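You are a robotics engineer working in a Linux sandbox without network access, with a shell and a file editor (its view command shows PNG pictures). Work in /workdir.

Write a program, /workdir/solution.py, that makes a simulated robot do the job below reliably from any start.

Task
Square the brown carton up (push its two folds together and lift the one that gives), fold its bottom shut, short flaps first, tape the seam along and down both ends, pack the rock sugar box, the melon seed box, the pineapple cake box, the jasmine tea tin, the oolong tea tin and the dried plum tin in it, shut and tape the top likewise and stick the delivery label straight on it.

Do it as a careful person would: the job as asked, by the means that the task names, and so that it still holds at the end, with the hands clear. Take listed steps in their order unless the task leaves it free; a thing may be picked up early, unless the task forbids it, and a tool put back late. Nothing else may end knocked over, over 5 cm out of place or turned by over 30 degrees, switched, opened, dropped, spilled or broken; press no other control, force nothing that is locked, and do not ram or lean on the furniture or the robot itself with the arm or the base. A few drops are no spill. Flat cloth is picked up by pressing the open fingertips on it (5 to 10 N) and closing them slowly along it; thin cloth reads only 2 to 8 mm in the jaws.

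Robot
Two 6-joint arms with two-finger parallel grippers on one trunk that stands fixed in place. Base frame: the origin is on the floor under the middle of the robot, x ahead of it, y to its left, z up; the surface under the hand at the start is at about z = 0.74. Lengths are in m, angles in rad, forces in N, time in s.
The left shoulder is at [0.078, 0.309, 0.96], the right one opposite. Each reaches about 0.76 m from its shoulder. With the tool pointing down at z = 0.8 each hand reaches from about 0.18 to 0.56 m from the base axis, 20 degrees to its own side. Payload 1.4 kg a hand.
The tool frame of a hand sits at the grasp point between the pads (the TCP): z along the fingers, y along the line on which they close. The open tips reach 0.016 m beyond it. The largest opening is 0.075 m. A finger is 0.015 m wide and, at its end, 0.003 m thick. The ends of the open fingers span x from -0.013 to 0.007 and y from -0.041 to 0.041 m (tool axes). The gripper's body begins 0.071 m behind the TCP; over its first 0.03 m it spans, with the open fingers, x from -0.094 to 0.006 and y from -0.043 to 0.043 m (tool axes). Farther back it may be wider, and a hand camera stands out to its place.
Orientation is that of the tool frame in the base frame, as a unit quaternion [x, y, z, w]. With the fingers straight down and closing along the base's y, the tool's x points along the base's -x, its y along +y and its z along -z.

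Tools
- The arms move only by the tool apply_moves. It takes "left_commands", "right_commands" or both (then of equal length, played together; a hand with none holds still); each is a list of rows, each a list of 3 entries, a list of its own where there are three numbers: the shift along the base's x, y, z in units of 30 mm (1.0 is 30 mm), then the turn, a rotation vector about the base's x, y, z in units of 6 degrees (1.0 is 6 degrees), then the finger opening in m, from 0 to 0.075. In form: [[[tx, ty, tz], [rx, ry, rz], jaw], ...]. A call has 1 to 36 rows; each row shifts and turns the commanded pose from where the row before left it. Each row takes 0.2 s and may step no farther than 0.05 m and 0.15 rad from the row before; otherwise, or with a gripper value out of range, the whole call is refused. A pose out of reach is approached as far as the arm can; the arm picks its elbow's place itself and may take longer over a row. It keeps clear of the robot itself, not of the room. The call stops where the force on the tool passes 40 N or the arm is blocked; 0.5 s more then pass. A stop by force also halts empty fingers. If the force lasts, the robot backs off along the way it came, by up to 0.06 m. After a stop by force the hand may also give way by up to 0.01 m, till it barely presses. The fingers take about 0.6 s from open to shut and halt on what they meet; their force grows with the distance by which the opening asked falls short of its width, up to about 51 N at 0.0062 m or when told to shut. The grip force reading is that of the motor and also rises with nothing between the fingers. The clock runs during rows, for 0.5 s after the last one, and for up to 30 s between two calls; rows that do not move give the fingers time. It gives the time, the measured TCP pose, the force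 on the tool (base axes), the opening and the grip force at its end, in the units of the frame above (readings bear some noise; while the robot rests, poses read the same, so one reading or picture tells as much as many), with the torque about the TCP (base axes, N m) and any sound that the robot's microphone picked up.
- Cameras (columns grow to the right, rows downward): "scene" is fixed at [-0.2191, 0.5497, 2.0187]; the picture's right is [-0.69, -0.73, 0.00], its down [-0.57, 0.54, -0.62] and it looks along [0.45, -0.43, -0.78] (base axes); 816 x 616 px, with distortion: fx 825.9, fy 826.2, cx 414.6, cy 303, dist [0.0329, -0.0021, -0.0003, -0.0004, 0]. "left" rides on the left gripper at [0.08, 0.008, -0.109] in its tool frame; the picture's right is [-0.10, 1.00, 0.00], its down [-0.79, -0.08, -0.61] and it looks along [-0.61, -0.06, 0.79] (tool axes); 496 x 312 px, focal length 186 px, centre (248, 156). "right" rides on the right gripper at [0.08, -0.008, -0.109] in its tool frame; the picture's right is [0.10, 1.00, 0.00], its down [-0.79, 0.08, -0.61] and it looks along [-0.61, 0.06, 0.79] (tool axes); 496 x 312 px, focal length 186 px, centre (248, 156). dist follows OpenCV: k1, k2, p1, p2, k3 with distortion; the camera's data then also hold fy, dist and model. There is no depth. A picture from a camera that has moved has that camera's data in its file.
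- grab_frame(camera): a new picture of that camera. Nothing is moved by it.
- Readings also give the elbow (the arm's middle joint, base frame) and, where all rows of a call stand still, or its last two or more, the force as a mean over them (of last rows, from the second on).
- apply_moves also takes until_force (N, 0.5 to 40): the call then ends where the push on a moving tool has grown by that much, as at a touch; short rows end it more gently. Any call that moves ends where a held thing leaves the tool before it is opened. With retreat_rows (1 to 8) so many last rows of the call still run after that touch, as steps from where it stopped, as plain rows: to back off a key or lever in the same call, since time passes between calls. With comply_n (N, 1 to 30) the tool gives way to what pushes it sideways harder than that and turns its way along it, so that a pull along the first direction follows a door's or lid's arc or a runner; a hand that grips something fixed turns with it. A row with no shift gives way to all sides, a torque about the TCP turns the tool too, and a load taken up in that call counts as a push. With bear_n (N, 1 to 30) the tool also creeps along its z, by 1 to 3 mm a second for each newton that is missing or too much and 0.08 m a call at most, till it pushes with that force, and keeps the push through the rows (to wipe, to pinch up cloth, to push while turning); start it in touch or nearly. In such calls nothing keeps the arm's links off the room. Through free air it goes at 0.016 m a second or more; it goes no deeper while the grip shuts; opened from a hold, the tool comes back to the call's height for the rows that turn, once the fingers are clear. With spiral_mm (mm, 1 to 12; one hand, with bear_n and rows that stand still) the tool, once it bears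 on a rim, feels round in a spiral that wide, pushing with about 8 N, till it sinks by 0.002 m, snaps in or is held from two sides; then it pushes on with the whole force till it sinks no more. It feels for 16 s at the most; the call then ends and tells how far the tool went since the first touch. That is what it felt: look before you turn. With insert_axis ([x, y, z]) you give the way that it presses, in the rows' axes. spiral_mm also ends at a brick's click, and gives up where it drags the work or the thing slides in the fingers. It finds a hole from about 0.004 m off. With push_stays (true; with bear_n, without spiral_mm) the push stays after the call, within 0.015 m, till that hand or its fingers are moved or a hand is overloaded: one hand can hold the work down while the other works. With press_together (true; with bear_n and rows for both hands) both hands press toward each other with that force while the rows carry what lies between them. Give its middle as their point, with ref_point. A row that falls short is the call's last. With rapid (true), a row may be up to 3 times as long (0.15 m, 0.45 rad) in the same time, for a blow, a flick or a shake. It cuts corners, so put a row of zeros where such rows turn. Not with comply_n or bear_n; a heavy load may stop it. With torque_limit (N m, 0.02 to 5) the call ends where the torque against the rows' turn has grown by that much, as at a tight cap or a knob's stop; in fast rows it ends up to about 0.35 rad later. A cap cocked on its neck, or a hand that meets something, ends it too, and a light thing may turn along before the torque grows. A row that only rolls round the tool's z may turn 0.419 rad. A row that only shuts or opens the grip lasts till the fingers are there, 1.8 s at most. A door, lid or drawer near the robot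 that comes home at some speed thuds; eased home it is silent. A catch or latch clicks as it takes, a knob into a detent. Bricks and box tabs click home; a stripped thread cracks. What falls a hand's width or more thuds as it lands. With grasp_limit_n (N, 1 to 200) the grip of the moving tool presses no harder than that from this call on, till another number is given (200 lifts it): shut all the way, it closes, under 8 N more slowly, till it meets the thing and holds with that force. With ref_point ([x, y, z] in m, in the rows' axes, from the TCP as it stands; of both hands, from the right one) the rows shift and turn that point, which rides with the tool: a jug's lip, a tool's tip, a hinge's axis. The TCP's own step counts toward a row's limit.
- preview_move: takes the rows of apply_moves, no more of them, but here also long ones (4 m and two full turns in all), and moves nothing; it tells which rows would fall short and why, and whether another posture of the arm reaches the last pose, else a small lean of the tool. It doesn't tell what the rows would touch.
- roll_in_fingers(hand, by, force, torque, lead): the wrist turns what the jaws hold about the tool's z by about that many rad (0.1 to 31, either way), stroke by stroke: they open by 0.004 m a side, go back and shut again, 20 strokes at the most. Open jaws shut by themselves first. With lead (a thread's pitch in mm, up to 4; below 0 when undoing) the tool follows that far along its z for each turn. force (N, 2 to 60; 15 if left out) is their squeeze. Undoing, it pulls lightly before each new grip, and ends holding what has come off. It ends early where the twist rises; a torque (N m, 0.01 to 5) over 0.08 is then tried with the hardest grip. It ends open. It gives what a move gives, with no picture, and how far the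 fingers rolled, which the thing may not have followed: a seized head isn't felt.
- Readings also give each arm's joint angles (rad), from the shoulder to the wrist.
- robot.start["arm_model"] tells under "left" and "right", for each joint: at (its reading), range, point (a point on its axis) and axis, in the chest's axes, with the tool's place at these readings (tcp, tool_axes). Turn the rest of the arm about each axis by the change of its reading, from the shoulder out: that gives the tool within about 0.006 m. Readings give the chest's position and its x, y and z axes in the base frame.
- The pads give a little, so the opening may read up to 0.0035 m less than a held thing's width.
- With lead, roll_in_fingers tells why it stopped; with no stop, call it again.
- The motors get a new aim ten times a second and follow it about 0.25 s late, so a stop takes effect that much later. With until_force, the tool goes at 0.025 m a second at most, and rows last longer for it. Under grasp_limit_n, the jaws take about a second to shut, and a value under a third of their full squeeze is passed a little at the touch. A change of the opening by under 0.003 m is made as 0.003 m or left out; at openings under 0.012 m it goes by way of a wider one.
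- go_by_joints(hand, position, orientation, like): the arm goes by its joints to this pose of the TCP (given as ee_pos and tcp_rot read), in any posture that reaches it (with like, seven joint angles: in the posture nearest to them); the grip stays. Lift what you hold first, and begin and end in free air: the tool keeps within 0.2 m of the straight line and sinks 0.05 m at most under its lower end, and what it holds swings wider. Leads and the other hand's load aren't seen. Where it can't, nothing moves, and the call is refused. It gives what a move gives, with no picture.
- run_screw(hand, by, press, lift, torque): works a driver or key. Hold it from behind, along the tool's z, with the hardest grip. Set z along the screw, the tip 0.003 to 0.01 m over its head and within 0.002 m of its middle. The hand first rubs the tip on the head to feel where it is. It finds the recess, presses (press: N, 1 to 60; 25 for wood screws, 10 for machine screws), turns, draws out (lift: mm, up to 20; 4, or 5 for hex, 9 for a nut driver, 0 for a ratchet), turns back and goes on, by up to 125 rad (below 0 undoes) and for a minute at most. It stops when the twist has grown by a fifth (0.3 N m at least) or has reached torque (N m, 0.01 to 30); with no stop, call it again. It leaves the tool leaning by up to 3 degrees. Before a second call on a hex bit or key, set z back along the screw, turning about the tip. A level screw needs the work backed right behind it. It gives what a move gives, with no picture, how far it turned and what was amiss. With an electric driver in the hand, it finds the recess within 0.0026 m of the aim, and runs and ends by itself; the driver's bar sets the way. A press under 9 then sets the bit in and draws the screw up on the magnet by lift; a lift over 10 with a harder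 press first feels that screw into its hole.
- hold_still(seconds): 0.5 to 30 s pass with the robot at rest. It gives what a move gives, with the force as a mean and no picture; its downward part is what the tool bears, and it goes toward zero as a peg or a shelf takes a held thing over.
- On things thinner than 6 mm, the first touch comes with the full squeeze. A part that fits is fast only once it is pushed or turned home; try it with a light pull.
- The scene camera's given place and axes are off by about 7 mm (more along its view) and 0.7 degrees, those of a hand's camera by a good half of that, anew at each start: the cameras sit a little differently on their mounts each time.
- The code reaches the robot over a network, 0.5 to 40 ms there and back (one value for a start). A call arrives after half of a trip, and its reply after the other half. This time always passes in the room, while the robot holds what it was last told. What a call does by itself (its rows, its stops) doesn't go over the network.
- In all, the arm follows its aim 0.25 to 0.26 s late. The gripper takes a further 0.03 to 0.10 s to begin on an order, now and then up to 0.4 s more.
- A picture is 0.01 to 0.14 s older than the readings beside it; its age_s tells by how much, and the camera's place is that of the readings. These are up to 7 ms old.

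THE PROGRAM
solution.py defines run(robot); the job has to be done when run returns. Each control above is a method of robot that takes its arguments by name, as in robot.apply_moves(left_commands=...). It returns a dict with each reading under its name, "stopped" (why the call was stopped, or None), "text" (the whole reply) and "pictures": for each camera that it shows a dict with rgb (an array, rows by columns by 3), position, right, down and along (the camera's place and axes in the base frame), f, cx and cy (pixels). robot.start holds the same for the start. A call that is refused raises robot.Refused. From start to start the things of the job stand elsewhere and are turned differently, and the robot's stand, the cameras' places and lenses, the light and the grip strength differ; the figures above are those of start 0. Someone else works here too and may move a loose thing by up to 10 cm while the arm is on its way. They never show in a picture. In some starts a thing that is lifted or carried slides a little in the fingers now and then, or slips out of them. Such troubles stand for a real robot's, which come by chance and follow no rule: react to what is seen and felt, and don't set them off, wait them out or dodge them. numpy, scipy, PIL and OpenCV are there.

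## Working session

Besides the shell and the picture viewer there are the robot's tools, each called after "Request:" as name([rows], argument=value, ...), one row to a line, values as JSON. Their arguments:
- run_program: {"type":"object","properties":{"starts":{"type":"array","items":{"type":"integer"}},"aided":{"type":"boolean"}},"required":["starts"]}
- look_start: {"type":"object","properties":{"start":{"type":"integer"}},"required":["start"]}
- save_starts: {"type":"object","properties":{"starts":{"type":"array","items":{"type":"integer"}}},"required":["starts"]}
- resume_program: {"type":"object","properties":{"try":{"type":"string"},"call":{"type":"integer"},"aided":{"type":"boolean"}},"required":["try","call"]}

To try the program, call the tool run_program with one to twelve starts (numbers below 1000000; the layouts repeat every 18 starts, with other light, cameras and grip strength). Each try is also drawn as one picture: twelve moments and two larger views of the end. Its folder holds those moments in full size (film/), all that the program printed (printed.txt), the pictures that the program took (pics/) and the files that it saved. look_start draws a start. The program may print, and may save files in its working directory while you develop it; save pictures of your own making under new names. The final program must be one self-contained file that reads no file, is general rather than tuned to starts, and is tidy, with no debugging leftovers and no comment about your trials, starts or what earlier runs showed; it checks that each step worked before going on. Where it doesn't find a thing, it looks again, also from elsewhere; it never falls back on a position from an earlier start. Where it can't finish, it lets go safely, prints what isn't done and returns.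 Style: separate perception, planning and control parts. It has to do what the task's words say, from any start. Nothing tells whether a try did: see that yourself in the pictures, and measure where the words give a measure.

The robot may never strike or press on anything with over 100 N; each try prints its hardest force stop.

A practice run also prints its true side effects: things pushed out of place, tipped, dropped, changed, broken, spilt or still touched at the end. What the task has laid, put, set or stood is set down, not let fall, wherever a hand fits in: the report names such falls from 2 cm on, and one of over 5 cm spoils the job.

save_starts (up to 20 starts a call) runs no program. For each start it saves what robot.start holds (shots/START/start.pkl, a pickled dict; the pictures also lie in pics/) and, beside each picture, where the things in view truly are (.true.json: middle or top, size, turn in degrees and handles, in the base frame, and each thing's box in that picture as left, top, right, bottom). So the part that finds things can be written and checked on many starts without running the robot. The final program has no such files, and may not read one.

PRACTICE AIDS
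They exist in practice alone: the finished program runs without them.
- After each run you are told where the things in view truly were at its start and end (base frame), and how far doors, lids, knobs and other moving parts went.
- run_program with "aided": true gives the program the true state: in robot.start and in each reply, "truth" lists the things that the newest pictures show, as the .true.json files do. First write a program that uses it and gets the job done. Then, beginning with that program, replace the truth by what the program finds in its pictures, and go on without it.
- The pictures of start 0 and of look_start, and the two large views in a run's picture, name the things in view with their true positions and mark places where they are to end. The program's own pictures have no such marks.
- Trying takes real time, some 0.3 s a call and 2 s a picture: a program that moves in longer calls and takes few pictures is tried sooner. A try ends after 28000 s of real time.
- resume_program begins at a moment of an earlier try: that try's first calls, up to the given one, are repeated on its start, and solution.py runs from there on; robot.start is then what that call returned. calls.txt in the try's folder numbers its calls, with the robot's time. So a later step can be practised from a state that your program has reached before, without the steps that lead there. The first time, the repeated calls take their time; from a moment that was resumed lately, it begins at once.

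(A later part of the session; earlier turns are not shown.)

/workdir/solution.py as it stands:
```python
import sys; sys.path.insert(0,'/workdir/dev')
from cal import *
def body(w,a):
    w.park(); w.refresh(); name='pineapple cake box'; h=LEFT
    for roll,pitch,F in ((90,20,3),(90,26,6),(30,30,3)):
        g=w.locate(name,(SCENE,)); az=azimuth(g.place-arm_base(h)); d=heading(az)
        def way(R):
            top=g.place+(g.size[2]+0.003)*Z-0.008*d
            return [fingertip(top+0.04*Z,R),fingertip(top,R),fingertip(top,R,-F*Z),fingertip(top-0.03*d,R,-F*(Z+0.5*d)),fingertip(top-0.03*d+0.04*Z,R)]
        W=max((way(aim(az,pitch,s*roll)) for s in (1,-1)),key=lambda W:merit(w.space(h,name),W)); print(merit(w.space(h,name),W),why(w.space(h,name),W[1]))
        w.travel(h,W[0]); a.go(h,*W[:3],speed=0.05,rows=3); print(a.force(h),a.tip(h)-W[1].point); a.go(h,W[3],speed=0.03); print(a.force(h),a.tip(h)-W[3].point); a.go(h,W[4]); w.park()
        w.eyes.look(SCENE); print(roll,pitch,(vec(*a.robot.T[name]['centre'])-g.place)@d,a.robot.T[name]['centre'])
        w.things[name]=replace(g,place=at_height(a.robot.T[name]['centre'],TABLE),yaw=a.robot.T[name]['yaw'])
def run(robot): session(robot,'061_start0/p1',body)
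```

```bash
cd /workdir; cat src/e_travel.py src/f1_carton.py src/f5_goods.py
```

```text
# ======================================================================================
# Planning: free ways
# ======================================================================================

ROBOT_BODY = [standing_block(vec(0, 0), (0.35, 0.9, 0.9), foot=0),
              standing_block(vec(-0.03, 0), (0.16, 0.16, 1.5), foot=0)]
PARKED = vec(-0.55, -0.35, 1.55, 1.3, math.pi / 2, 0)
TRAVEL_MARGIN = 0.03


class Trouble(Exception):
    """A step didn't go as it should."""


class Space:
    """What one arm has to keep clear of."""

    def __init__(self, arm, blocks, others=None, load=None):
        self.arm, self.others, self.load = arm, others, load
        blocks = list(blocks) + ROBOT_BODY
        self.middles = np.array([b.middle for b in blocks])
        self.halves = np.array([b.half for b in blocks])
        self.axes = np.array([b.axes for b in blocks])
        self.rounds = np.array([[b.is_round] for b in blocks])

    def clearance(self, q, jaw, fingers=True):
        """Least distance of the arm from anything; the fingers may be left out where they are to touch."""
        balls = self.arm.balls(q, jaw, self.load)[0 if fingers else TIP_BALLS:-4]
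        points, radii = balls[:, :3], balls[:, 3]
        gaps = box_distance((points[None] - self.middles[:, None]) @ self.axes, self.halves[:, None], self.rounds)
        least = min((gaps - radii).min(), (points[:, 2] - radii).min() - TABLE)
        least = min(least, (np.linalg.norm(points[:-3] - arm_base(self.arm.hand), axis=1) - radii[:-3]).min() - 0.082)
        if self.others is not None:
            apart = np.linalg.norm(points[:, None] - self.others[:, :3], axis=-1)
            least = min(least, (apart - radii[:, None] - self.others[:, 3]).min())
        return least


def plan_travel(space, start, goal, jaw):
    """Joint postures from start to goal, with clear straight joint moves between them."""
    arm = space.arm
    ends = [(q, space.clearance(q, jaw) - 0.003) for q in (start, goal)]

    def is_clear(q):
        needed = min(TRAVEL_MARGIN, *(c + 0.04 * np.abs(q - end).max() for end, c in ends))
        return space.clearance(q, jaw) >= needed

    def is_free(a, b):
        steps = int(np.abs((b - a) * vec(1, 1, 1, 0.6, 0.6, 0.5)).max() / 0.025) + 2
        order = sorted(range(1, steps), key=lambda i: -(i & -i))
        return all(is_clear(a + (b - a) * i / steps) for i in order)

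    if is_free(start, goal):
        return [start, goal]
    nodes = [start, goal, PARKED]
    for q in (start, goal):
        p, R = arm.pose(q)
        for back, up in ((0.04, 0), (0.08, 0), (0, 0.05), (0.04, 0.05), (0, 0.11), (0.08, 0.1), (0.04, 0.18)):
            via, room = arm.joints(p - back * R[:, 2] + up * Z, R)
            if room > 0.02:
                nodes.append(via)
        nodes += [q - vec(0, lift, 0, 0, 0, 0) for lift in (0.15, 0.35, 0.7)]
    chance = np.random.default_rng(0)
    blocked, free = {(0, 1), (1, 0)}, set()
    for spread in (0.0, 0.2, 0.35, 0.6):
        for _ in range(40 if spread else 0):
            q = start + (goal - start) * chance.choice([0, 1, chance.random()]) + chance.normal(0, spread, 6)
            nodes.append(np.clip(q - vec(0, spread, 0, 0, 0, 0), JOINT_MIN + 0.2, JOINT_MAX - 0.2))
        nodes[2:] = [q for q in nodes[2:] if is_clear(q) and arm.joints(*arm.pose(q))[1] > 0]
        for _ in range(400):
            way = shortest_way(nodes, blocked)
            if way is None:
                break
            for a, b in zip(way, way[1:]):
                if (a, b) not in free and not is_free(nodes[a], nodes[b]):
                    blocked |= {(a, b), (b, a)}
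                    break
                free.add((a, b))
            else:
                return [nodes[i] for i in way]
    raise Trouble(f'no free way for the {arm.hand} arm')


def shortest_way(nodes, blocked):
    """Indices of the shortest chain from node 0 to node 1 that uses no blocked pair."""
    nodes = np.array(nodes)
    lengths = np.linalg.norm(nodes[:, None] - nodes, axis=-1) + 0.1
    queue, done = [(0.0, 0.0, [0])], set()
    while queue:
        _, cost, way = heapq.heappop(queue)
        last = way[-1]
        if last == 1:
            return way
        if last not in done:
            done.add(last)
            for i in range(len(nodes)):
                if i not in done and (last, i) not in blocked:
                    total = cost + lengths[last, i]
                    heapq.heappush(queue, (total + lengths[i, 1], total, way + [i]))
    return None


def merit(space, waypoints, fingers=False):
    """How comfortable a chain of waypoints is, in joint room and clearance; below 0 it can't be done."""
    worst = 1.0
    for w in waypoints:
        worst = min(worst, space.arm.aims(w, space.load)[1] / 0.3)
        if worst < 0:
            break
        worst = min(worst, space.clearance(space.arm.joints(w.p, w.R)[0], w.jaw, fingers) / 0.02)
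    return worst


def best_of(options, score, what):
    """The option with the highest score; the first among equals."""
    top, best = max(((score(option), option) for option in options), key=lambda pair: pair[0])
    if top < 0:
        raise Trouble(f'no way to {what}')
    return best


# ======================================================================================
# Planning: viewpoints
# ======================================================================================

SIGHT = vec(-sin(20), 0, cos(20))       # a line of sight of a hand's camera that passes clear of the fingers


def viewpoints(space, target, distances, pitches, rolls=(0,), step=30):
    """Comfortable postures from which the hand's camera looks at a target."""
    ahead = azimuth(target - arm_base(space.arm.hand))
    for distance, pitch, roll, swing in itertools.product(distances, pitches, rolls, range(-90, 91, step)):
        R = aim(ahead + swing, pitch, roll)
        q, room = space.arm.joints(target - R @ (distance * SIGHT + CAMERA), R)
        if room > 0.12 and space.clearance(q, OPEN) > 0.025:
            yield q


def parking_posture(arm, scene, blocks):
    """A folded posture in which the arm hides least of the table from the scene camera."""
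    spots = scene.project(np.array(list(itertools.product(np.arange(0.25, 0.7, 0.03), np.arange(-0.6, 0.3, 0.03), [0.8]))))

    def score(q):
        view = replace(scene, hidden=np.zeros_like(scene.hidden))
        view.hide_balls(arm.balls(q, OPEN))
        return view.is_open(spots).mean() - 0.02 * norm(q - PARKED) if Space(arm, blocks).clearance(q, OPEN) > 0.03 else -1

    return best_of((PARKED + vec(swing, -back, 0.6 * back, 0, 0, 0) for swing in (0, -0.35, -0.7, 0.4, 0.8)
                    for back in (0, 0.4)), score, 'park')


def varied_viewpoints(space, targets):
    """A posture for each target, as unlike each other as can be."""
    chosen = []
    for target in targets:
        options = list(viewpoints(space, target, (0.28, 0.36, 0.45), (15, 35, 55, 75, 95), (-90, -45, 0, 45, 90)))
        if options:
            def novelty(q):
                far = norm(space.arm.pose(q)[0] - target)
                return min([norm((q - other) * vec(2, 1, 1, 1, 1, 0.7)) for other in chosen] + [2.0]) - 4 * far
            chosen.append(max(options, key=novelty))
    return chosen


# ======================================================================================
# Planning: moving the carton
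# ======================================================================================

def between(a, b, step=0.03):
    """The carton on its way from one place to another, the ends included."""
    spin = wrap(b.yaw - a.yaw)
    count = 2 + int(max(norm(b.place - a.place) / step, abs(spin) / 10))
    return [replace(a, place=a.place + (b.place - a.place) * t, yaw=a.yaw + spin * t) for t in np.linspace(0, 1, count)]


def riding(waypoint, a, b):
    """A waypoint that goes along with a thing from one place to another."""
    return waypoint.turned(turn(Z, b.yaw - a.yaw), a.place).shifted(b.place - a.place)


def dragging(carton, goal):
    """Ways to pinch an upright flap and slide the carton to a goal: (approach, slide, retreat)."""
    for side, along, flip, pitch in itertools.product(LONG_FLAPS, (0, -0.06, 0.06), (0, 180), (85, 65, 45)):
        hinge, way, _ = carton.hinge(side)
        pinch = Waypoint(hinge + (FLAP - 0.015) * Z + along * way, aim(azimuth(way) + flip, pitch), 0.04)
        slide = [replace(riding(pinch, carton, c), jaw=0, force=0.5 * Z) for c in between(carton, goal)]
        end = riding(pinch, carton, goal)
        yield [pinch.shifted(0.06 * Z), pinch], slide, [end, end.shifted(0.06 * Z)]


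# ======================================================================================
# Planning: the goods
# ======================================================================================

FLOOR = TABLE + 2 * BOARD + 0.001           # of the taped carton
GOOD_WEIGHT = 0.6
PADS = vec(-0.003, 0, 0.006)                # where the fingers hold a good, in the tool frame


@dataclass
class Slot:
    """A place in the carton, the pitches at which a hand fits there, and the earlier slot that it stands on."""
    along: float
    side: int
    pitches: tuple
    below: int = None


# The left end stays empty, so that its flap can be bent in far enough to stay down.
SLOTS = [Slot(0.072, 1, (42,)), Slot(0.072, -1, (42,)), Slot(0.01, 1, (83,)), Slot(0.01, -1, (83,)),
         Slot(0.072, 1, (42,), 0), Slot(0.072, -1, (42,), 1)]


@dataclass
class Carry:
    """How one hand takes a good, sets it down and leaves it, and how the good then stands."""
    hand: str
    good: Good
    taking: list
    setting: list
    leaving: list
    result: Good


def width_across(good, grasp):
    return good.size[int(abs(grasp.R[:, 1] @ heading(good.yaw)) < 0.7)]


def grasps(good, pitches, either_side=False):
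    """Ways to take a good by its upper half, each a waypoint above it and one at it."""
    turns = range(0, 360, 20) if good.is_round else (90, 270, 0, 180) if either_side else (90, 270)
    for spin, pitch in itertools.product(turns, pitches):
        R = aim(good.yaw + spin, pitch)
        grasp = Waypoint(good.place + (good.size[2] - 0.011) * Z - R @ PADS, R)
        grasp.jaw = min(OPEN, width_across(good, grasp) + 0.02)
        yield [grasp.shifted(0.06 * Z), grasp]


def held(good, grasp):
    """A good as the load of the hand that has taken it."""
    solid = good.solids()[0].moved(grasp.R.T, -grasp.R.T @ grasp.p)
    corners = solid.middle + solid.shape.corners[::1 + 2 * good.is_round] @ solid.axes.T
    return Load(GOOD_WEIGHT, solid.middle, np.vstack([np.column_stack([corners, 0 * corners[:, 0]]), [*solid.middle, 0.02]]))


def lowered(load, R, point, level):
    """The waypoint with the pads over a point and the load's lowest corner at a level."""
    return Waypoint(at_height(point - R @ PADS, level - (load.balls[:-1, :3] @ R[2]).min()), R)


def into_carton(hand, good, taking, carton, slot, level, flip, pitch):
    """The hand is almost as wide as the carton: it goes in along the middle, then leans to one side."""
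    load, jaw = held(good, taking[-1]), width_across(good, taking[-1]) + 0.006
    R = aim(carton.yaw + flip, pitch)
    leaning = R @ turn(X, -15 * slot.side * cos(flip))
    down = [lowered(load, R, carton.point(slot.along), carton.top()[2] + FLAP + 0.025),
            lowered(load, R, carton.point(slot.along), level + 0.055),
            lowered(load, leaning, carton.point(slot.along, 0.028 * slot.side), level + 0.046),
            lowered(load, leaning, carton.point(slot.along, 0.032 * slot.side), level)]
    out = [down[3], down[3].shifted(0.03 * Z - 0.008 * slot.side * carton.across), down[1], down[0]]
    result = replace(good, place=at_height(carton.point(slot.along, 0.038 * slot.side), level), yaw=carton.yaw + 90)
    return Carry(hand, good, taking, down, [replace(w, jaw=jaw) for w in out], result)


def onto_table(hand, good, taking, result):
    down = [replace(riding(w, good, result), jaw=0) for w in taking]
    return Carry(hand, good, taking, down, [replace(w, jaw=taking[0].jaw) for w in down[::-1]], result)


class PackingPlanner:
    """Finds the next move toward filling a slot. space(hand, *without) tells what is in a hand's way."""

    def __init__(self, space, carton, slot, level):
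        self.space, self.carton, self.slot, self.level = space, carton, slot, level
        sample = replace(GOODS[3], place=carton.place)
        self.entries = []
        for hand, flip, pitch in itertools.product(SIDE, (0, 180), slot.pitches):
            carry = into_carton(hand, sample, next(grasps(sample, [pitch])), carton, slot, level, flip, pitch)
            if (flip == 0 or pitch > 80) and merit(space(hand, *NAMES[3:]), carry.leaving) > 0.05:
                self.entries.append((hand, flip, pitch))

    def direct(self, good):
        """The best way to put a good straight into the slot, and its score; None if there is none."""
        top, best = 0.1, None
        for hand, flip, pitch in self.entries:
            space = self.space(hand, good.name)
            for tilt in (0, 8, -8, 15, -15):
                for taking in grasps(good, [pitch + tilt]) if top < 0.5 - abs(tilt) / 80 else ():
                    score = min(0.5, merit(space, taking[::-1], True)) - abs(tilt) / 80
                    if score > top:
                        top, best = score, into_carton(hand, good, taking, self.carton, self.slot, self.level, flip, pitch)
        return best, top

    def by_way_of(self, good, spots):
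        """A way to set a good down on one of the spots, from where it can go straight into the slot."""
        takings = [(hand, taking) for hand in SIDE for space in [self.space(hand, good.name)]
                   for taking in grasps(good, (85, 70, 58, 48, 40), True) if merit(space, taking[::-1], True) > 0.2]
        takings.sort(key=lambda option: width_across(good, option[1][1]))
        spaces = {hand: self.space(hand, good.name) for hand in SIDE}
        for spot, yaw in itertools.product(spots if takings else (), range(0, 360, 30)):
            result = replace(good, place=spot, yaw=yaw)
            if any(merit(spaces[hand], taking[::-1], True) > 0.4 for hand, _, pitch in self.entries
                   for taking in grasps(result, [pitch])):
                for hand, taking in takings:
                    carry = onto_table(hand, good, taking, result)
                    if merit(spaces[hand], carry.leaving, True) > 0.4:
                        return carry
        return None
```

```bash
cd /workdir; cat src/g_control.py src/h_work.py src/j_pack.py; cat dev/h.py
```

```text
# ======================================================================================
# Control
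# ======================================================================================

class Slipped(Trouble):
    """A held thing has left the fingers."""


class Arms:
    """Moves the two arms through waypoints and keeps the newest readings."""

    def __init__(self, robot):
        self.robot = robot
        self.reply = robot.start
        self.arm = {hand: Arm(hand) for hand in SIDE}
        self.load = {hand: None for hand in SIDE}
        self.command = {hand: (*self.read_pose(hand), self.width(hand)) for hand in SIDE}
        self.sounds = []

    # ---- readings

    def read_pose(self, hand):
        return vec(*self.reply[hand + '_ee_pos']), Rotation.from_quat(self.reply[hand + '_tcp_rot']).as_matrix()

    def pose(self, hand):
        return self.arm[hand].pose(self.joints(hand))

    def tip(self, hand):
        p, R = self.pose(hand)
        return p + R @ TIP

    def joints(self, hand):
        return np.delete(vec(*self.reply[hand + '_joint angles']), 2)

    def width(self, hand):
        return self.reply[hand + '_width']

    def force(self, hand):
        """The force that the tool exerts, beyond carrying its load."""
        felt = vec(*self.reply.get(hand + '_mean force', self.reply[hand + '_ft_force']))
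        return -felt - (self.load[hand].weight * Z if self.load[hand] else 0)

    def balls(self, hand):
        return self.arm[hand].balls(self.joints(hand), self.width(hand), self.load[hand])

    def here(self, hand, **changes):
        return replace(Waypoint(*self.pose(hand), self.command[hand][2]), **changes)

    def picture(self, camera):
        reply = self.robot.grab_frame(camera=camera)
        self.reply = {**self.reply, **reply}
        return reply['pictures'][camera]

    def heard(self, sound):
        """Whether this sound came since the last time of asking."""
        found = any(sound in line for line in self.sounds)
        self.sounds = [line for line in self.sounds if sound not in line]
        return found

    # ---- rows

    def _call(self, method, **arguments):
        try:
            self.reply = getattr(self.robot, method)(**arguments)
        except self.robot.Refused as refusal:
            raise Trouble(f'move refused: {refusal}') from None
        self.sounds += [line for line in self.reply['text'].split('\n') if 'heard' in line]
        return self.reply

    def _play(self, paths):
        """Send commanded poses (p, R, jaw), one a row; the shorter path waits at its end."""
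        length = max(map(len, paths.values()))
        paths = {hand: path + path[-1:] * (length - len(path)) for hand, path in paths.items()}
        for first in range(0, length, 36):
            commands = {}
            for hand, path in paths.items():
                part = [self.command[hand]] + path[first:first + 36]
                commands[hand + '_commands'] = [
                    [((b[0] - a[0]) / 0.03).tolist(), (np.degrees(to_rotvec(b[1] @ a[1].T)) / 6).tolist(),
                     float(np.clip(b[2], 0, OPEN))] for a, b in zip(part, part[1:])]
            reply = self._call('apply_moves', **commands)
            for hand, path in paths.items():
                self.command[hand] = path[min(first + 36, length) - 1]
            if reply['stopped'] or 'out of reach' in reply['text']:
                for hand in SIDE if reply['stopped'] else paths:
                    self.command[hand] = (*self.read_pose(hand), self.command[hand][2])
                why = reply['stopped'] or next(line for line in reply['text'].split('\n') if 'out of reach' in line)
                raise (Slipped if 'left the tool' in why else Trouble)(why.split(';')[0])

    def _command_for(self, hand, waypoint):
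        q, room = self.arm[hand].aims(waypoint, self.load[hand])
        if room < -0.08:
            raise Trouble(f'a pose is out of reach of the {hand} arm')
        return (*ideal_pose(hand, np.clip(q, JOINT_MIN + 0.01, JOINT_MAX - 0.01)), waypoint.jaw)

    @staticmethod
    def _rows_needed(a, b, speed):
        return max(norm(b[0] - a[0]) / min(0.2 * speed, 0.045),
                   norm(to_rotvec(b[1] @ a[1].T)) / min(0.8 * speed, 0.135))

    # ---- moves

    def follow(self, speed=0.1, rows=1, **chains):
        """Take one hand, or both in step, along straight lines through their waypoints."""
        last = dict(self.command)
        paths = {hand: [] for hand in chains}
        for i in range(max(map(len, chains.values()))):
            goals = {hand: self._command_for(hand, chain[min(i, len(chain) - 1)]) for hand, chain in chains.items()}
            count = max(rows, *(math.ceil(self._rows_needed(last[hand], goals[hand], speed)) for hand in chains))
            for hand, (p, R, jaw) in goals.items():
                p0, R0, jaw0 = last[hand]
                w = to_rotvec(R @ R0.T)
                paths[hand] += [(p0 + (p - p0) * t, from_rotvec(w * t) @ R0, jaw)
                                for t in np.arange(1, count + 1) / count]
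                last[hand] = (p, R, jaw)
        self._play(paths)

    def go(self, hand, *waypoints, speed=0.1, rows=1):
        self.follow(speed, rows, **{hand: waypoints})

    def by_joints(self, hand, postures, jaw, speed=0.22):
        """Move through joint postures, evenly in the joints between them."""
        path, last = [], self.command[hand]
        for a, b in zip(postures, postures[1:]):
            t = 0.0
            while t < 1:
                step = 1 - t
                while True:
                    command = self._command_for(hand, Waypoint(*self.arm[hand].pose(a + (b - a) * (t + step)), jaw))
                    if self._rows_needed(last, command, speed) <= 1 or step < 1e-3:
                        break
                    step *= 0.8
                path.append(command)
                last, t = command, t + step + 1e-9
        self._play({hand: path})

    def settle(self, hand, waypoint, tolerance=0.002):
        """In free air, take out what friction leaves of the error."""
        for _ in range(3):
            p, R = self.pose(hand)
            shift, spin = waypoint.p - p, to_rotvec(waypoint.R @ R.T)
            if norm(shift) < tolerance and norm(spin) < 0.02 or norm(shift) > 0.03 or norm(spin) > 0.13:
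                return
            p0, R0, jaw = self.command[hand]
            self._play({hand: [(p0 + 0.8 * shift, from_rotvec(0.8 * spin) @ R0, jaw)]})

    def grip(self, hand, jaw, limit=None):
        """Open or shut the fingers where they are; returns the opening reached."""
        if limit is not None:
            self._call('apply_moves', grasp_limit_n=limit,
                       **{hand + '_commands': [[[0, 0, 0], [0, 0, 0], self.command[hand][2]]]})
        self._play({hand: [(*self.command[hand][:2], jaw)] * 3})
        return self.width(hand)

    def relax(self, *hands):
        """Stop pushing, without moving."""
        self.follow(0.15, 2, **{hand: [self.here(hand)] for hand in hands})

    def wait(self, seconds):
        self._call('hold_still', seconds=seconds)


class Eyes:
    """Takes pictures, balances their colours and marks where the robot stands in them."""

    def __init__(self, arms):
        self.arms = arms
        self.calibration = Calibration()
        self.gains = {camera: [] for camera in (LEFT, RIGHT, SCENE)}

    def adopt(self, calibration):
        self.calibration, self.arms.arm = calibration, calibration.arm

    def shoot(self, camera):
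        arms = self.arms
        shot = Shot(camera, View.of(arms.picture(camera)), None if camera == SCENE else arms.joints(camera))
        view = self.calibration.view(shot)
        for hand in SIDE:
            if hand == camera:
                view.hide_own_hand(*arms.pose(hand), arms.width(hand))
            else:
                view.hide_balls(arms.balls(hand))
        for part in (HEAD, MAST, TRUNK):
            view.hide(part.corners(), 4)
        gains = table_gains(view)
        if gains is not None and len(self.gains[camera]) < 9:
            self.gains[camera].append(gains)
        if self.gains[camera]:
            view.rgb *= np.median(self.gains[camera], axis=0)
        return shot

    def look(self, camera):
        return self.calibration.view(self.shoot(camera))


# ======================================================================================
# The job: looking and getting about
# ======================================================================================

NAMES = ['carton', 'gun', 'feeder'] + [good.name for good in GOODS]
BEFORE_LOOKING = [standing_block(vec(0.5, -0.1), (0.9, 1.6, 0.09)), standing_block(vec(0.9, -0.3), (0.5, 1.2, 0.33)),
                  standing_block(vec(0.6, -0.9), (0.9, 0.5, 0.17))]


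class Workplace:
    """The robot with what it knows of the things around it."""

    def __init__(self, robot):
        self.arms = Arms(robot)
        self.eyes = Eyes(self.arms)
        self.things, self.packed = {}, []
        self.table, self.fixtures = None, BEFORE_LOOKING
        scene = View.of(robot.start['pictures'][SCENE])
        self.parked = {hand: parking_posture(self.arms.arm[hand], scene, self.fixtures) for hand in SIDE}

    def others(self, *names):
        return [thing for name, thing in self.things.items() if name not in names]

    def space(self, hand, *without, extra=(), alone=False):
        """What a hand has to keep clear of, leaving out the named things."""
        return Space(self.arms.arm[hand], blocks_of([*self.others(*without), *extra]) + self.fixtures,
                     None if alone else self.arms.balls(OTHER[hand]), self.arms.load[hand])

    def travel_to(self, hand, q, jaw, *without):
        self.arms.by_joints(hand, plan_travel(self.space(hand, *without), self.arms.joints(hand), q, jaw), jaw)

    def travel(self, hand, waypoint, *without):
        self.travel_to(hand, self.arms.arm[hand].joints(waypoint.p, waypoint.R)[0], waypoint.jaw, *without)

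    def park(self, *hands):
        for hand in hands or SIDE:
            if norm(self.arms.joints(hand) - self.parked[hand]) > 0.15:
                self.travel_to(hand, self.parked[hand], self.arms.command[hand][2])

    def shoot_from(self, hand, q):
        self.travel_to(hand, q, OPEN)
        return self.eyes.shoot(hand)

    def locate(self, name, cameras=(SCENE, LEFT, RIGHT), free=(), shift=0.01, spin=5.0):
        """Find a thing anew from where the cameras are, and failing that from elsewhere with the free hands."""
        thing, others = self.things[name], self.others(name)
        views = [self.eyes.look(camera) for camera in cameras]
        found = find_again(thing, views, others, shift, spin)
        if found is None and free:
            for hand in free:
                for q in varied_viewpoints(self.space(hand), [thing.place + 0.05 * Z] * 2):
                    views.append(self.eyes.calibration.view(self.shoot_from(hand, q)))
                self.park(hand)
            found = find_again(thing, views + [self.eyes.look(SCENE)], others, shift, spin)
        if found is None:
            raise Trouble(f'the {name} is not to be seen')
        self.things[name] = found
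        return found

    def refresh(self):
        """Notice, in a picture of the whole table, which things have been moved."""
        view = self.eyes.look(SCENE)
        for name, thing in list(self.things.items()):
            outline = Outline(view, thing.solids() + hiding(self.others(name)), 3)
            if name not in self.packed and len(outline.pixels) > 10 and outline.share() < SURE:
                self.things[name] = find_again(thing, [view], self.others(name)) or thing

    def back_off(self, hand):
        """Let go, and draw the hand back from whatever it is at."""
        arms = self.arms
        arms.load[hand] = None
        arms.relax(hand)
        if arms.command[hand][2] == 0 and arms.width(hand) > 0.001:
            arms.grip(hand, min(OPEN, arms.width(hand) + 0.008))
        space, here = self.space(hand), arms.here(hand)
        if space.clearance(arms.joints(hand), here.jaw) < 0.02:
            ways = [[here.shifted(t * way) for t in (0.3, 0.6, 1)] for up in (0.07, 0.12, 0.2, 0.03)
                    for way in (up * Z, up * Z - 0.04 * here.R[:, 2], -up * here.R[:, 2])]
            arms.go(hand, *max(ways, key=lambda way: sum(min(0.3, merit(space, [w], True)) for w in way)), speed=0.06)

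    def attempt(self, step, *arguments, tries=4):
        """Do a step; after trouble, draw back, look again and go on from what is seen."""
        for left in reversed(range(tries)):
            try:
                return step(*arguments)
            except Trouble as trouble:
                if not left:
                    raise
                print(f'Trying again: {trouble}.')
                for hand in SIDE:
                    self.back_off(hand)
                self.park()
                self.refresh()

    def survey(self):
        """Find all the things, and learn how the arms and cameras truly stand."""
        self.park()
        shots = [self.eyes.shoot(SCENE)]
        known = find_on_table([shots[0].view], {})
        if 'carton' not in known:
            raise Trouble('the carton is not to be seen')
        carton = known['carton'].place
        goods = np.mean([known[g.name].place for g in GOODS if g.name in known] + [carton + vec(0.05, 0.33, 0)], axis=0)
        gun = known['gun'].place if 'gun' in known else carton + vec(0.04, -0.33, 0)
        feeder = known['feeder'].place if 'feeder' in known else carton + vec(0.22, 0.1, 0)
        between = (goods + carton) / 2
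        targets = {LEFT: [goods, between, goods - 0.1 * X, (goods + feeder) / 2, between, goods + 0.1 * X, between],
                   RIGHT: [gun, (gun + carton) / 2, gun, between, (feeder + carton) / 2, between, goods]}
        for hand in SIDE:
            shots += [self.shoot_from(hand, q) for q in varied_viewpoints(self.space(hand), targets[hand])]
            self.park(hand)
        for _ in range(2):
            calibration, known, agreed = calibrate(shots, known)
            views = [calibration.view(shot) for shot in shots]
            known = find_on_table(views, confirmed(known, views))
        if min(agreed[hand] for hand in SIDE) < 4:
            raise Trouble('the cameras do not agree with each other')
        missing = [name for name in NAMES if name not in known]
        if missing:
            raise Trouble('not to be seen: ' + ', '.join(missing))
        self.eyes.adopt(calibration)
        self.things, self.table = known, TableMap(views, known.values())
        self.fixtures = self.table.blocks()
        return shots


class Job(Workplace):
    def drag_carton(self, goal):
        carton = self.things['carton']
        spaces = {hand: self.space(hand, 'carton') for hand in SIDE}
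        hand, (approach, slide, retreat) = best_of(
            ((hand, way) for way in dragging(carton, goal) for hand in SIDE),
            lambda option: merit(spaces[option[0]], sum(option[1], [])), 'move the carton')
        self.travel(hand, approach[0])
        self.arms.go(hand, *approach)
        self.arms.grip(hand, 0, 200)
        self.arms.go(hand, *slide, speed=0.06)
        self.arms.grip(hand, retreat[0].jaw)
        self.arms.go(hand, *retreat)
        self.things['carton'] = goal

    def take(self, carry):
        arms, hand, good = self.arms, carry.hand, carry.good
        above, grasp = carry.taking
        arms.go(hand, grasp.shifted(0.02 * Z))
        arms.go(hand, grasp, speed=0.05)
        arms.settle(hand, grasp)
        width = arms.grip(hand, 0, 12)
        arms.load[hand] = held(good, grasp)
        arms.go(hand, replace(above, jaw=0))
        del self.things[good.name]
        print('   took', good.name, hand, width, arms.width(hand))

    def set_down(self, carry):
        arms, hand = self.arms, carry.hand
        self.travel(hand, carry.setting[0])
        for waypoint in carry.setting[:-1]:
            arms.go(hand, waypoint, speed=0.08)
            arms.settle(hand, waypoint, 0.003)
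        arms.go(hand, carry.setting[-1], speed=0.04)
        print('   miss', ((arms.pose(hand)[0] - carry.setting[-1].p) @ self.things['carton'].axes() * 1e3).round())
        arms.load[hand] = None
        arms.grip(hand, carry.leaving[0].jaw)
        arms.go(hand, *carry.leaving[1:], speed=0.06)
        self.things[carry.good.name] = carry.result

    def free_spots(self, good):
        spots = np.array([[x, y, TABLE] for x in np.arange(0.26, 0.56, 0.03) for y in np.arange(-0.15, 0.25, 0.03)])
        room = np.min([b.distance(spots + 0.02 * Z) for b in blocks_of(self.others(good.name))] + [self.table.room_at(spots)], axis=0)
        return sorted(spots[room > 0.07], key=lambda spot: norm(spot - vec(0.38, 0, TABLE)))

    def pack_next(self):
        slot = SLOTS[len(self.packed)]
        level = FLOOR if slot.below is None else FLOOR + self.things[self.packed[slot.below]].size[2]
        self.park()
        self.refresh()
        planner = PackingPlanner(self.space, self.things['carton'], slot, level)
        goods = [self.things[g.name] for g in GOODS if g.name not in self.packed and (g.is_round or len(self.packed) > 1)]
        goods.sort(key=lambda good: good.is_round != (slot.along > 0.03))
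        options = [(carry, score + 0.2 * (good.is_round == (slot.along > 0.03))) for good in goods for carry, score in [planner.direct(good)] if carry]
        if options:
            carry = max(options, key=lambda option: option[1])[0]
        else:
            carry = next(filter(None, (planner.by_way_of(good, self.free_spots(good)) for good in goods)))
        self.travel(carry.hand, carry.taking[0])
        seen = self.locate(carry.good.name, (carry.hand, SCENE))
        if seen.is_round:
            seen = replace(seen, yaw=carry.good.yaw)
        carry = replace(carry, good=seen, taking=[riding(w, carry.good, seen) for w in carry.taking])
        self.take(carry)
        self.set_down(carry)
        if options:
            self.packed.append(carry.good.name)
        return carry


"""experiment harness on top of full.py"""
import sys,pickle,time
sys.path.insert(0,'/workdir/dev')
from full import *
import full
np.set_printoptions(precision=3,suppress=True,linewidth=170)
class Rec:
    def __init__(s,robot,n=0,truth=None):
        s._r=robot; s.n=n; s.start=robot.start; s.Refused=robot.Refused; s.T=truth or {}; s._note(robot.start)
    def _note(s,r):
        for t in r.get('truth',[]): s.T[t['name']]=t
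    def __getattr__(s,k):
        f=getattr(s._r,k)
        def g(**a):
            s.n+=1; r=f(**a); s._note(r); return r
        return g
def state(a,names='FBF BBF LBF RBF LW'):
    t=a.robot.T; s=''
    for k,v in t.items():
        if k.startswith('brown carton ') and 'now' in v:
            n=''.join(w[0] for w in k.split()[2:]).upper()
            if n in names.split(): s+=f" {n}={v['now']:.0f}"
    c=t['brown carton']; return f"{c['centre']} yaw {c['yaw']} tilt {c['tilt']}{s}"
def save(a,name,**v):
    d=dict(n=a.robot.n,T=a.robot.T,command=a.command,load=a.load,arm=a.arm,v=v)
    pickle.dump(d,open(name+'.pkl','wb')); print('CHECKPOINT',name,'call',a.robot.n)
def load(robot,path):
    d=pickle.load(open('/workdir/runs/'+path+'.pkl','rb')); a=Arms(Rec(robot,d['n'],d['T'])); a.command=d['command']; a.load=d['load']; a.arm=d.get('arm',a.arm)
    return a,type('V',(),d['v'])
def space(a,hand,blocks=()): return Space(a.arm[hand],blocks,a.balls(OTHER[hand]),a.load[hand])
def travel(a,hand,w,blocks=()):
    q1,room=a.arm[hand].joints(w.p,w.R)
    if room<0: raise Trouble(f'unreachable {q1}')
    a.by_joints(hand,plan_travel(space(a,hand,blocks),a.joints(hand),q1,w.jaw),w.jaw)
def park(a,hand,blocks=(),jaw=OPEN): travel(a,hand,Waypoint(*a.arm[hand].pose(PARKED),jaw),blocks)
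def grab(a,c): return a.picture(c)
def things(a):
    return [standing_block(t['centre'],t['size'],t['yaw']) for k,t in a.robot.T.items() if k.endswith((' box',' tin'))]
def wsave(w,name,**v):
    a=w.arms; d={k:x for k,x in w.__dict__.items() if k not in('arms','eyes','v')}
    pickle.dump(dict(n=a.robot.n,T=a.robot.T,command=a.command,load=a.load,cal=w.eyes.calibration,gains=w.eyes.gains,d=d,v=v),open(name+'.pkl','wb')); print('CHECKPOINT',name,'call',a.robot.n)
def wload(robot,path,cls=None):
    d=pickle.load(open('/workdir/runs/'+path+'.pkl','rb')); cls=cls or getattr(full,'Job',Workplace); w=cls.__new__(cls)
    w.arms=Arms(Rec(robot,d['n'],d['T'])); w.eyes=Eyes(w.arms); w.eyes.adopt(d['cal']); w.eyes.gains=d['gains']; w.arms.command=d['command']; w.arms.load=d['load']; w.__dict__.update(d['d']); w.v=type('V',(),d['v'])
    return w
def fake(things,cal=None,table=None,fixtures=None,q=None):
    """offline workplace with arms at given joints"""
    class R: pass
    r=R(); r.start={}; q=q or {h:PARKED for h in SIDE}
    for h in SIDE:
        p,M=ideal_pose(h,q[h]); r.start.update({h+'_ee_pos':p,h+'_tcp_rot':Rotation.from_matrix(M).as_quat(),h+'_joint angles':np.insert(q[h],2,0),h+'_width':OPEN})
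    w=Job.__new__(Job); w.arms=Arms(r); w.eyes=Eyes(w.arms); w.eyes.adopt(cal or Calibration()); w.things=dict(things); w.table=table; w.fixtures=fixtures if fixtures is not None else table.blocks(); w.parked=q; w.packed=[]
    return w
def oload(path):
    d=pickle.load(open('/workdir/runs/'+path+'.pkl','rb')); w=fake(d['d']['things'],d['cal'],d['d']['table'],q=d['d']['parked']); w.__dict__.update(d['d']); w.T=d['T']; return w
def why(space,w,fingers=True):
    q,room=space.arm.joints(w.p,w.R); b=space.arm.balls(q,w.jaw,space.load)[0 if fingers else TIP_BALLS:-4]
    g=box_distance((b[None,:,:3]-space.middles[:,None])@space.axes,space.halves[:,None],space.rounds)-b[:,3]; i,j=np.unravel_index(g.argmin(),g.shape)
    return f'room {room:.2f} q {np.degrees(q).round()} clr {space.clearance(q,w.jaw,fingers):.3f} block {space.middles[i]} {g.min():.3f} ball {j-len(b)} table {(b[:,2]-b[:,3]).min()-TABLE:.3f}'
import traceback
def watch(w):
    """keep every view with the things as then believed"""
    w.eyes.seen=[]; shoot=w.eyes.shoot
    def sh(c):
        s=shoot(c); v=w.eyes.calibration.view(s)
        w.eyes.seen.append((w.arms.robot.n,c,replace(v,rgb=v.rgb.astype(np.float16)),dict(w.things),dict(w.arms.robot.T))); del w.eyes.seen[:-60]; return s
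    w.eyes.shoot=sh
def dump(w): pickle.dump(w.eyes.seen,open('views.pkl','wb'))
def views(run):
    return [(n,c,replace(v,rgb=v.rgb.astype(np.float32)),th,T) for n,c,v,th,T in pickle.load(open(f'/workdir/runs/{run}/views.pkl','rb'))]
def session(robot,path,body):
    w=wload(robot,path); watch(w)
    try: body(w,w.arms)
    except Trouble as e: print('TROUBLE',e,'|',' < '.join(f'{f.name}:{f.lineno}' for f in traceback.extract_tb(e.__traceback__)[:0:-1]),'call',w.arms.robot.n)
    finally: dump(w)
```

```bash
cd /workdir; for r in 016 020 024 025 027 031; do echo "######## $r"; cat runs/${r}_start0/solution.py; done
```

```text
######## 016
import sys; sys.path.insert(0,'/workdir/dev')
from lib import *
def run(robot):
    b=Bot(Counted(robot))
    c=b.truth['brown carton']; yaw=c['yaw']
    e=V(np.cos(rad(yaw)),np.sin(rad(yaw)),0); A=V(*c['centre'])-0.11*e; A[2]=TABLE; B=A+0.22*e; C=A+0.37*e
    RL=lean(e,32,10); J=0; RR=lean(-e,0,20)
    b.play(left=b.jline('left',A-0.012*e+0.15*Z,lean(e,35,25),J),right=b.jline('right',C+0.03*e+0.15*Z,lean(-e,0,15),J))
    b.play(left=b.line('left',A-0.022*e+0.07*Z,RL),right=b.line('right',C+0.025*e+0.05*Z,RR))
    b.play(left=dense(b,'left',[tip('left',A-0.012*e,RL,-3*Z,J)],step=0.01),right=dense(b,'right',[tip('right',C+0.02*e,RR,-2*Z,J)],step=0.01)); tl=tipof(b,'left'); tr=tipof(b,'right'); print(tl-A,tr-C)
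    b.play(right=dense(b,'right',[tip('right',C+0.02*e+(tr[2]-TABLE+0.004)*Z,RR,0*Z,J)],n=2))
    b.play(right=dense(b,'right',[tip('right',C+(tr[2]-TABLE+0.004)*Z,RR,-3*e,J)],n=3))
    c=b.truth['brown carton']; yaw=c['yaw']
    e=V(np.cos(rad(yaw)),np.sin(rad(yaw)),0); A=V(*c['centre'])-0.11*e; A[2]=TABLE; B=A+0.22*e
    off=tipof(b,'right')-(B+0.15*e); print('off',off)
    for th,Fr in ((0,15),(2,27),(6,28),(10,27),(15,25),(20,22),(30,15),(40,12),(50,10),(60,10),(70,10),(80,10),(90,10),(100,8),(110,6),(120,5),(130,4),(140,3)):
        r=np.cos(rad(th))*e+np.sin(rad(th))*Z; tg=np.cos(rad(th))*Z-np.sin(rad(th))*e
        C=B+0.15*r; F=-Fr*r+min(2.7,th*0.2)*tg
        R=lean(e,np.interp(th,[20,90],[0,25]),np.interp(th,[0,90],[20,25]))
        t=C+R@RR.T@(off-0.012*Z)
        Fl=max(0,-F@e)
        if th==0: t=C+off
        elif th<10: t=C+off-0.012*Z*th/10
        if th<=90: L=dense(b,'left',[tip('left',tl,RL,-(3+Fl/3)*Z+Fl*e*0.7,J)],n=5)
        elif th==100: L=b.line('left',tl-0.12*e+0.16*Z,lean(e,45,20),n=5)
        else: L=None
        if th==100: b.play(left=L); L=None
        ok=b.play(left=L,right=dense(b,'right',[tip('right',t,R,F,J)],n=5))
        c=b.truth['brown carton']
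        print(th,b.force('left'),b.force('right'),((tipof(b,'right')-t)*1000).round(),c['centre'],c['yaw'],c['tilt'],b.truth['brown carton left wall']['now'])
        if th in (20,90,140): b.grab('scene'); b.grab('right')
        if th in (120,): b.v=(A,e); b.go('left',n=1); checkpoint(b,'a')
        if not ok: break
    p,R=b.pose('right')
    b.go('right',p,R,n=4)
    b.go('right',p+0.05*Z+0.04*e,n=6);cart(b)
    b.go('right',p+0.11*Z+0.15*e,lean(e,0,40),n=8);cart(b)
    b.grab('scene'); b.go('left',n=5); cart(b); checkpoint(b,'b')
######## 020
import sys; sys.path.insert(0,'/workdir/dev')
from lib import *
def run(robot):
    b=restore(robot,'018_start0/b')
    c=b.truth['brown carton']; yaw=c['yaw']
    e=V(np.cos(rad(yaw)),np.sin(rad(yaw)),0); f=np.cross(Z,e); M=V(*c['centre']); M[2]=TABLE+0.078
    G=V(*b.truth['brown carton back wall']['centre'])-0.107*f-0.02*e
    g=45; z=np.cos(rad(g))*f+np.sin(rad(g))*e; R0=frame(z,Z); R=rot(-e,rad(22))@R0
    b.play(right=b.jline('right',V(0.35,-0.42,1.0),aim(0,70)),left=b.line('left',b.cmd['left'][0]+V(0,0.06,0.03)))
    P0=G-0.05*R[:,2]-0.012*Z
    b.play(left=b.jline('left',P0-0.06*e+0.04*Z-0.01*f,R,0.06)); b.go('left',P0); b.show('left'); b.grab('left')
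    b.go('left',G); b.go('left',jaw=0,n=4); b.show('left'); cart(b); b.grab('left')
    off=G-M
    for k in np.linspace(0,1,5)[1:]:
        Q=rot(-e,rad(90*k)); c=M-0.02*f*k; c[2]=TABLE+0.078*np.cos(k*np.pi/2)+0.127*np.sin(k*np.pi/2)+0.012
        b.go('left',c+Q@off,Q@R0,step=0.02); b.show('left'); cart(b)
    b.grab('scene')
    b.go('left',b.cmd['left'][0]-0.02*Z,n=4); b.show('left'); cart(b)
    b.go('left',jaw=0.04,n=4); cart(b)
    p,R=b.cmd['left']; b.go('left',p+0.05*Z-0.07*e); b.grab('scene'); b.go('left',n=1); cart(b)
    checkpoint(b,'b')
######## 024
import sys; sys.path.insert(0,'/workdir/dev')
from lib import *
def run(robot):
    b=restore(robot,'020_start0/b'); T=b.truth
    c=T['brown carton']; e=hd(c['yaw']); f=np.cross(Z,e); M=V(*c['centre'])
    G=M-0.06*e; G[2]=0.967
    R=frame(np.cos(rad(40))*-Z+np.sin(rad(40))*e,f)
    b.play(left=b.jline('left',G+0.06*Z-0.03*e,R,0.05)); b.go('left',G); b.go('left',jaw=0,n=4)
    b.go('left',*press('left',G,R,-3*Z),n=3); print(state(b)); b.go('left',n=1); checkpoint(b,'a')
    c=T['brown carton']; e=hd(c['yaw']); f=np.cross(Z,e); M=V(*c['centre'])
    h='right'; B=M+0.11*e; B[2]=0.913; n=-e
    def key(be,Ft,a,d,r0=0.06):
        r=np.cos(rad(be))*Z+np.sin(rad(be))*n; tg=np.cos(rad(be))*n-np.sin(rad(be))*Z
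        return tip(h,B+d*f+r0*r-0.005*tg,lean(n,a,np.interp(be,[40,90],[20,5])),Ft*tg)
    b.play(**{h:b.jline(h,*key(-30,0,30,0.025,0.09))})
    for be,Ft,a,d in ((-20,0,30,.025),(0,1,30,.025),(10,3,30,.025),(20,4,30,.025),(30,5,30,.025),(45,5,25,.025),(60,5,20,.035),(75,5,10,.05),(90,5,5,.05),(110,5,0,.05),(130,5,0,.05),(110,0,0,.05),(90,0,0,.05),(60,0,0,.05),(30,0,0,.05)):
        b.play(**{h:dense(b,h,[key(be,Ft,a,d)],n=4)}); b.go(h,n=2)
        t=tipof(b,h)-B; F=b.force(h)
        print(be,F,'r',(t@n*1000).round(),(t[2]*1000).round(),(t@f*1000).round(),'M',round(-F@n*t[2]+F[2]*(t@n),2),state(b))
        if be in (45,130): b.grab('scene'); b.grab(h)
    b.go(h,b.cmd[h][0]+0.03*Z-0.1*n,lean(-n,0,45))
    b.grab('scene'); b.go('left',n=1); print(state(b))
    checkpoint(b,'b')
######## 025
import sys; sys.path.insert(0,'/workdir/dev')
from lib import *
def run(robot):
    b=restore(robot,'024_start0/b'); T=b.truth
    c=T['brown carton']; e=hd(c['yaw']); f=np.cross(Z,e); M=V(*c['centre'])
    b.go('left',*b.pose('left'),n=2); b.go('left',jaw=0.04,n=3); b.go('left',b.cmd['left'][0]+0.05*Z-0.05*e)
    h='left'; B=M-0.11*e; B[2]=0.913; n=e
    def key(be,Ft,a,d,r0=0.06):
        r=np.cos(rad(be))*Z+np.sin(rad(be))*n; tg=np.cos(rad(be))*n-np.sin(rad(be))*Z
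        return tip(h,B+d*f+r0*r-0.005*tg,lean(n,a,np.interp(be,[40,90],[20,5])),Ft*tg)
    b.play(**{h:b.jline(h,*key(-30,0,30,0.04,0.1))})
    G=M+0.06*e; G[2]=0.967
    R=max((frame(np.cos(rad(40))*-Z-np.sin(rad(40))*e,s*f) for s in (1,-1)),key=lambda R:ik('right',G,R)[1]); print(ik('right',G,R))
    b.play(right=b.jline('right',G+0.06*Z+0.03*e,R,0.05)); b.go('right',G); b.go('right',jaw=0,n=4)
    b.go('right',*press('right',G,R,-3*Z),n=3); print(state(b))
    for be,Ft,a,d in ((-20,0,30,.04),(0,1,30,.04),(20,4,30,.04),(45,4,25,.04),(75,3,10,.04),(110,3,0,.04),(130,3,0,.04),(90,0,0,.04),(30,0,0,.04)):
        b.play(**{h:dense(b,h,[key(be,Ft,a,d)],n=5)})
        print(be,b.force(h),state(b))
    b.go(h,b.cmd[h][0]+0.08*Z-0.03*n,lean(n,10,45))
    b.grab('scene'); b.go('left',n=1); checkpoint(b,'a')
    c=T['brown carton']; e=hd(c['yaw']); f=np.cross(Z,e); M=V(*c['centre'])
    B=M+0.152*f-0.03*e; B[2]=0.917; n=-f
    def key2(be,Ft,Fr=0):
        r=np.cos(rad(be))*Z+np.sin(rad(be))*n; tg=np.cos(rad(be))*n-np.sin(rad(be))*Z
        R=aim(azim(f)-35,np.interp(be,[0,90],[55,70]))
        t=B+0.055*r-tg*np.interp(be,[0,45],[0.022,0.004])
        return tip(h,t,R,Ft*tg-Fr*r)
    k=key2(-10,0); b.play(left=b.jline(h,k[0]+0.05*Z,k[1])); 
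    for be,Ft in ((-10,0),(0,1),(10,4),(20,7),(30,7),(45,6),(60,5),(75,5),(90,5),(95,8)):
        b.play(**{h:dense(b,h,[key2(be,Ft)],n=4)}); b.go(h,n=2)
        print(be,b.force(h),state(b))
    b.grab('scene'); b.go('left',n=1); checkpoint(b,'b')
######## 027
import sys; sys.path.insert(0,'/workdir/dev')
from lib import *
def run(robot):
    b=restore(robot,'026_start0/b'); T=b.truth
    b.play(**{h:b.line(h,*b.pose(h),n=5) for h in SIDE})
    c=T['brown carton']; e=hd(c['yaw']); f=np.cross(Z,e); M=V(*c['centre'])
    b.play(left=b.line('left',b.cmd['left'][0]+0.03*f+0.05*Z-0.05*e,n=4),right=b.line('right',jaw=0.04,n=4))
    b.go('right',b.cmd['right'][0]+0.06*Z+0.05*e)
    h='right'; B=M+0.11*e; B[2]=0.913; n=-e
    def key(be,Ft,a,d,r0=0.06):
        r=np.cos(rad(be))*Z+np.sin(rad(be))*n; tg=np.cos(rad(be))*n-np.sin(rad(be))*Z
        return tip(h,B+d*f+r0*r-0.005*tg,lean(n,a,np.interp(be,[40,90],[20,5])),Ft*tg)
    k=key(30,0,0,0.05); b.play(right=b.jline(h,k[0]+0.05*Z,k[1],0)); b.play(**{h:dense(b,h,[k])})
    for top,hold in ((125,10),(125,30),(135,6)):
        b.play(**{h:dense(b,h,[key(90,1,0,0.05),key(top,3 if top<135 else 6,0,0.05)],n=4)}); b.go(h,n=2); s=state(b,'RBF')
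        b.robot.hold_still(seconds=hold)
        b.play(**{h:dense(b,h,[key(100,0,0,0.05),key(40,0,0,0.05)],n=2)}); b.go(h,n=3); print(hold,s,state(b,'RBF')[-8:])
    b.go(h,b.cmd[h][0]+0.08*Z-0.03*n,lean(n,10,45))
    b.go('left',n=1); checkpoint(b,'a')
    c=T['brown carton']; e=hd(c['yaw']); f=np.cross(Z,e); M=V(*c['centre']); M[2]=0.917
    def key2(h,be,Ft,r0=0.056):
        B,n=(M+0.152*f,-f) if h=='left' else (M,f)
        r=np.cos(rad(be))*Z+np.sin(rad(be))*n; tg=np.cos(rad(be))*n-np.sin(rad(be))*Z
        R=aim(azim(e)-15,np.interp(be,[0,90],[35,45])) if h=='left' else aim(azim(f)+40,45)
        return tip(h,B+r0*r-tg*0.006,R,Ft*tg)
    K={h:key2(h,-30,0) for h in SIDE}
    b.play(**{h:b.jline(h,k[0]+0.07*Z,k[1]) for h,k in K.items()}); b.play(**{h:dense(b,h,[k]) for h,k in K.items()})
    for be,Ft in ((0,1),(8,4),(18,8),(30,8),(45,6),(60,5),(75,5),(90,5),(92,8)):
        b.play(**{h:dense(b,h,[key2(h,be,Ft)],n=4) for h in SIDE}); b.go(h,n=2)
        print(be,b.force('left'),b.force('right'),state(b))
    b.grab('scene'); b.grab('left'); b.go('left',n=1); b.v=(M,e,f); checkpoint(b,'b')
######## 031
import sys; sys.path.insert(0,'/workdir/dev')
from lib import *
def run(robot):
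    b=restore(robot,'030_start0/a'); h='left'
    M,e,f=cframe(b)
    H=M; ax=-e
    R=aim(azim(e),18); G=H-0.085*e+0.052*Z
    b.play(left=b.jline(h,G-0.06*e+0.05*Z,R,0.04)); b.go(h,G-0.05*e+0.02*Z); b.go(h,G); b.go(h,jaw=0,n=4)
    Q=rot(Z,rad(-65-azim(e))); C=M+0.076*f; C2=V(0.44,-0.13,0.917)
    G=C2+Q@(G-C); H=C2+Q@(H-C); R=Q@R; ax=Q@ax
    b.go(h,G+0.002*Z,R,step=0.01); b.go(h,G,n=2); print(state(b))
    for be,tau in ((0,0),(10,0.3),(20,0.45),(35,0.4),(50,0.3),(65,0.28),(75,0.25)):
        Q=rot(ax,rad(be))
        b.play(left=dense(b,h,[(*press(h,H+Q@(G-H),Q@R,-6*Z,H,tau*ax),0)],n=4))
    print(be,b.force(h),b.r['left_ft_torque'],b.r['left_width'],state(b))
    b.robot.hold_still(seconds=4)
    Q=rot(ax,rad(45)); b.go(h,H+Q@(G-H),Q@R,n=6); b.go(h,jaw=0.025,n=3)
    b.go(h,b.cmd[h][0]-0.06*e+0.01*Z,step=0.015); print(state(b))
    b.go(h,b.cmd[h][0]+0.07*Z); b.go(h,n=1); checkpoint(b,'a')
    M,e,f=cframe(b); S=M+0.076*f-0.02*e; R=aim(azim(e),42)
    b.play(left=b.jline(h,*tip(h,S+0.08*Z,R,jaw=0.075)))
    for z,F,j in ((0.045,0,.075),(0.035,3,.065),(0.02,8,.05),(0,12,.04),(0,14,.04)):
        b.play(left=dense(b,h,[tip(h,S+z*Z,R,-F*Z,jaw=j)],n=4)); print(b.force(h),state(b))
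    b.grab('scene'); b.grab('left'); b.go(h,n=1); checkpoint(b,'b')
```

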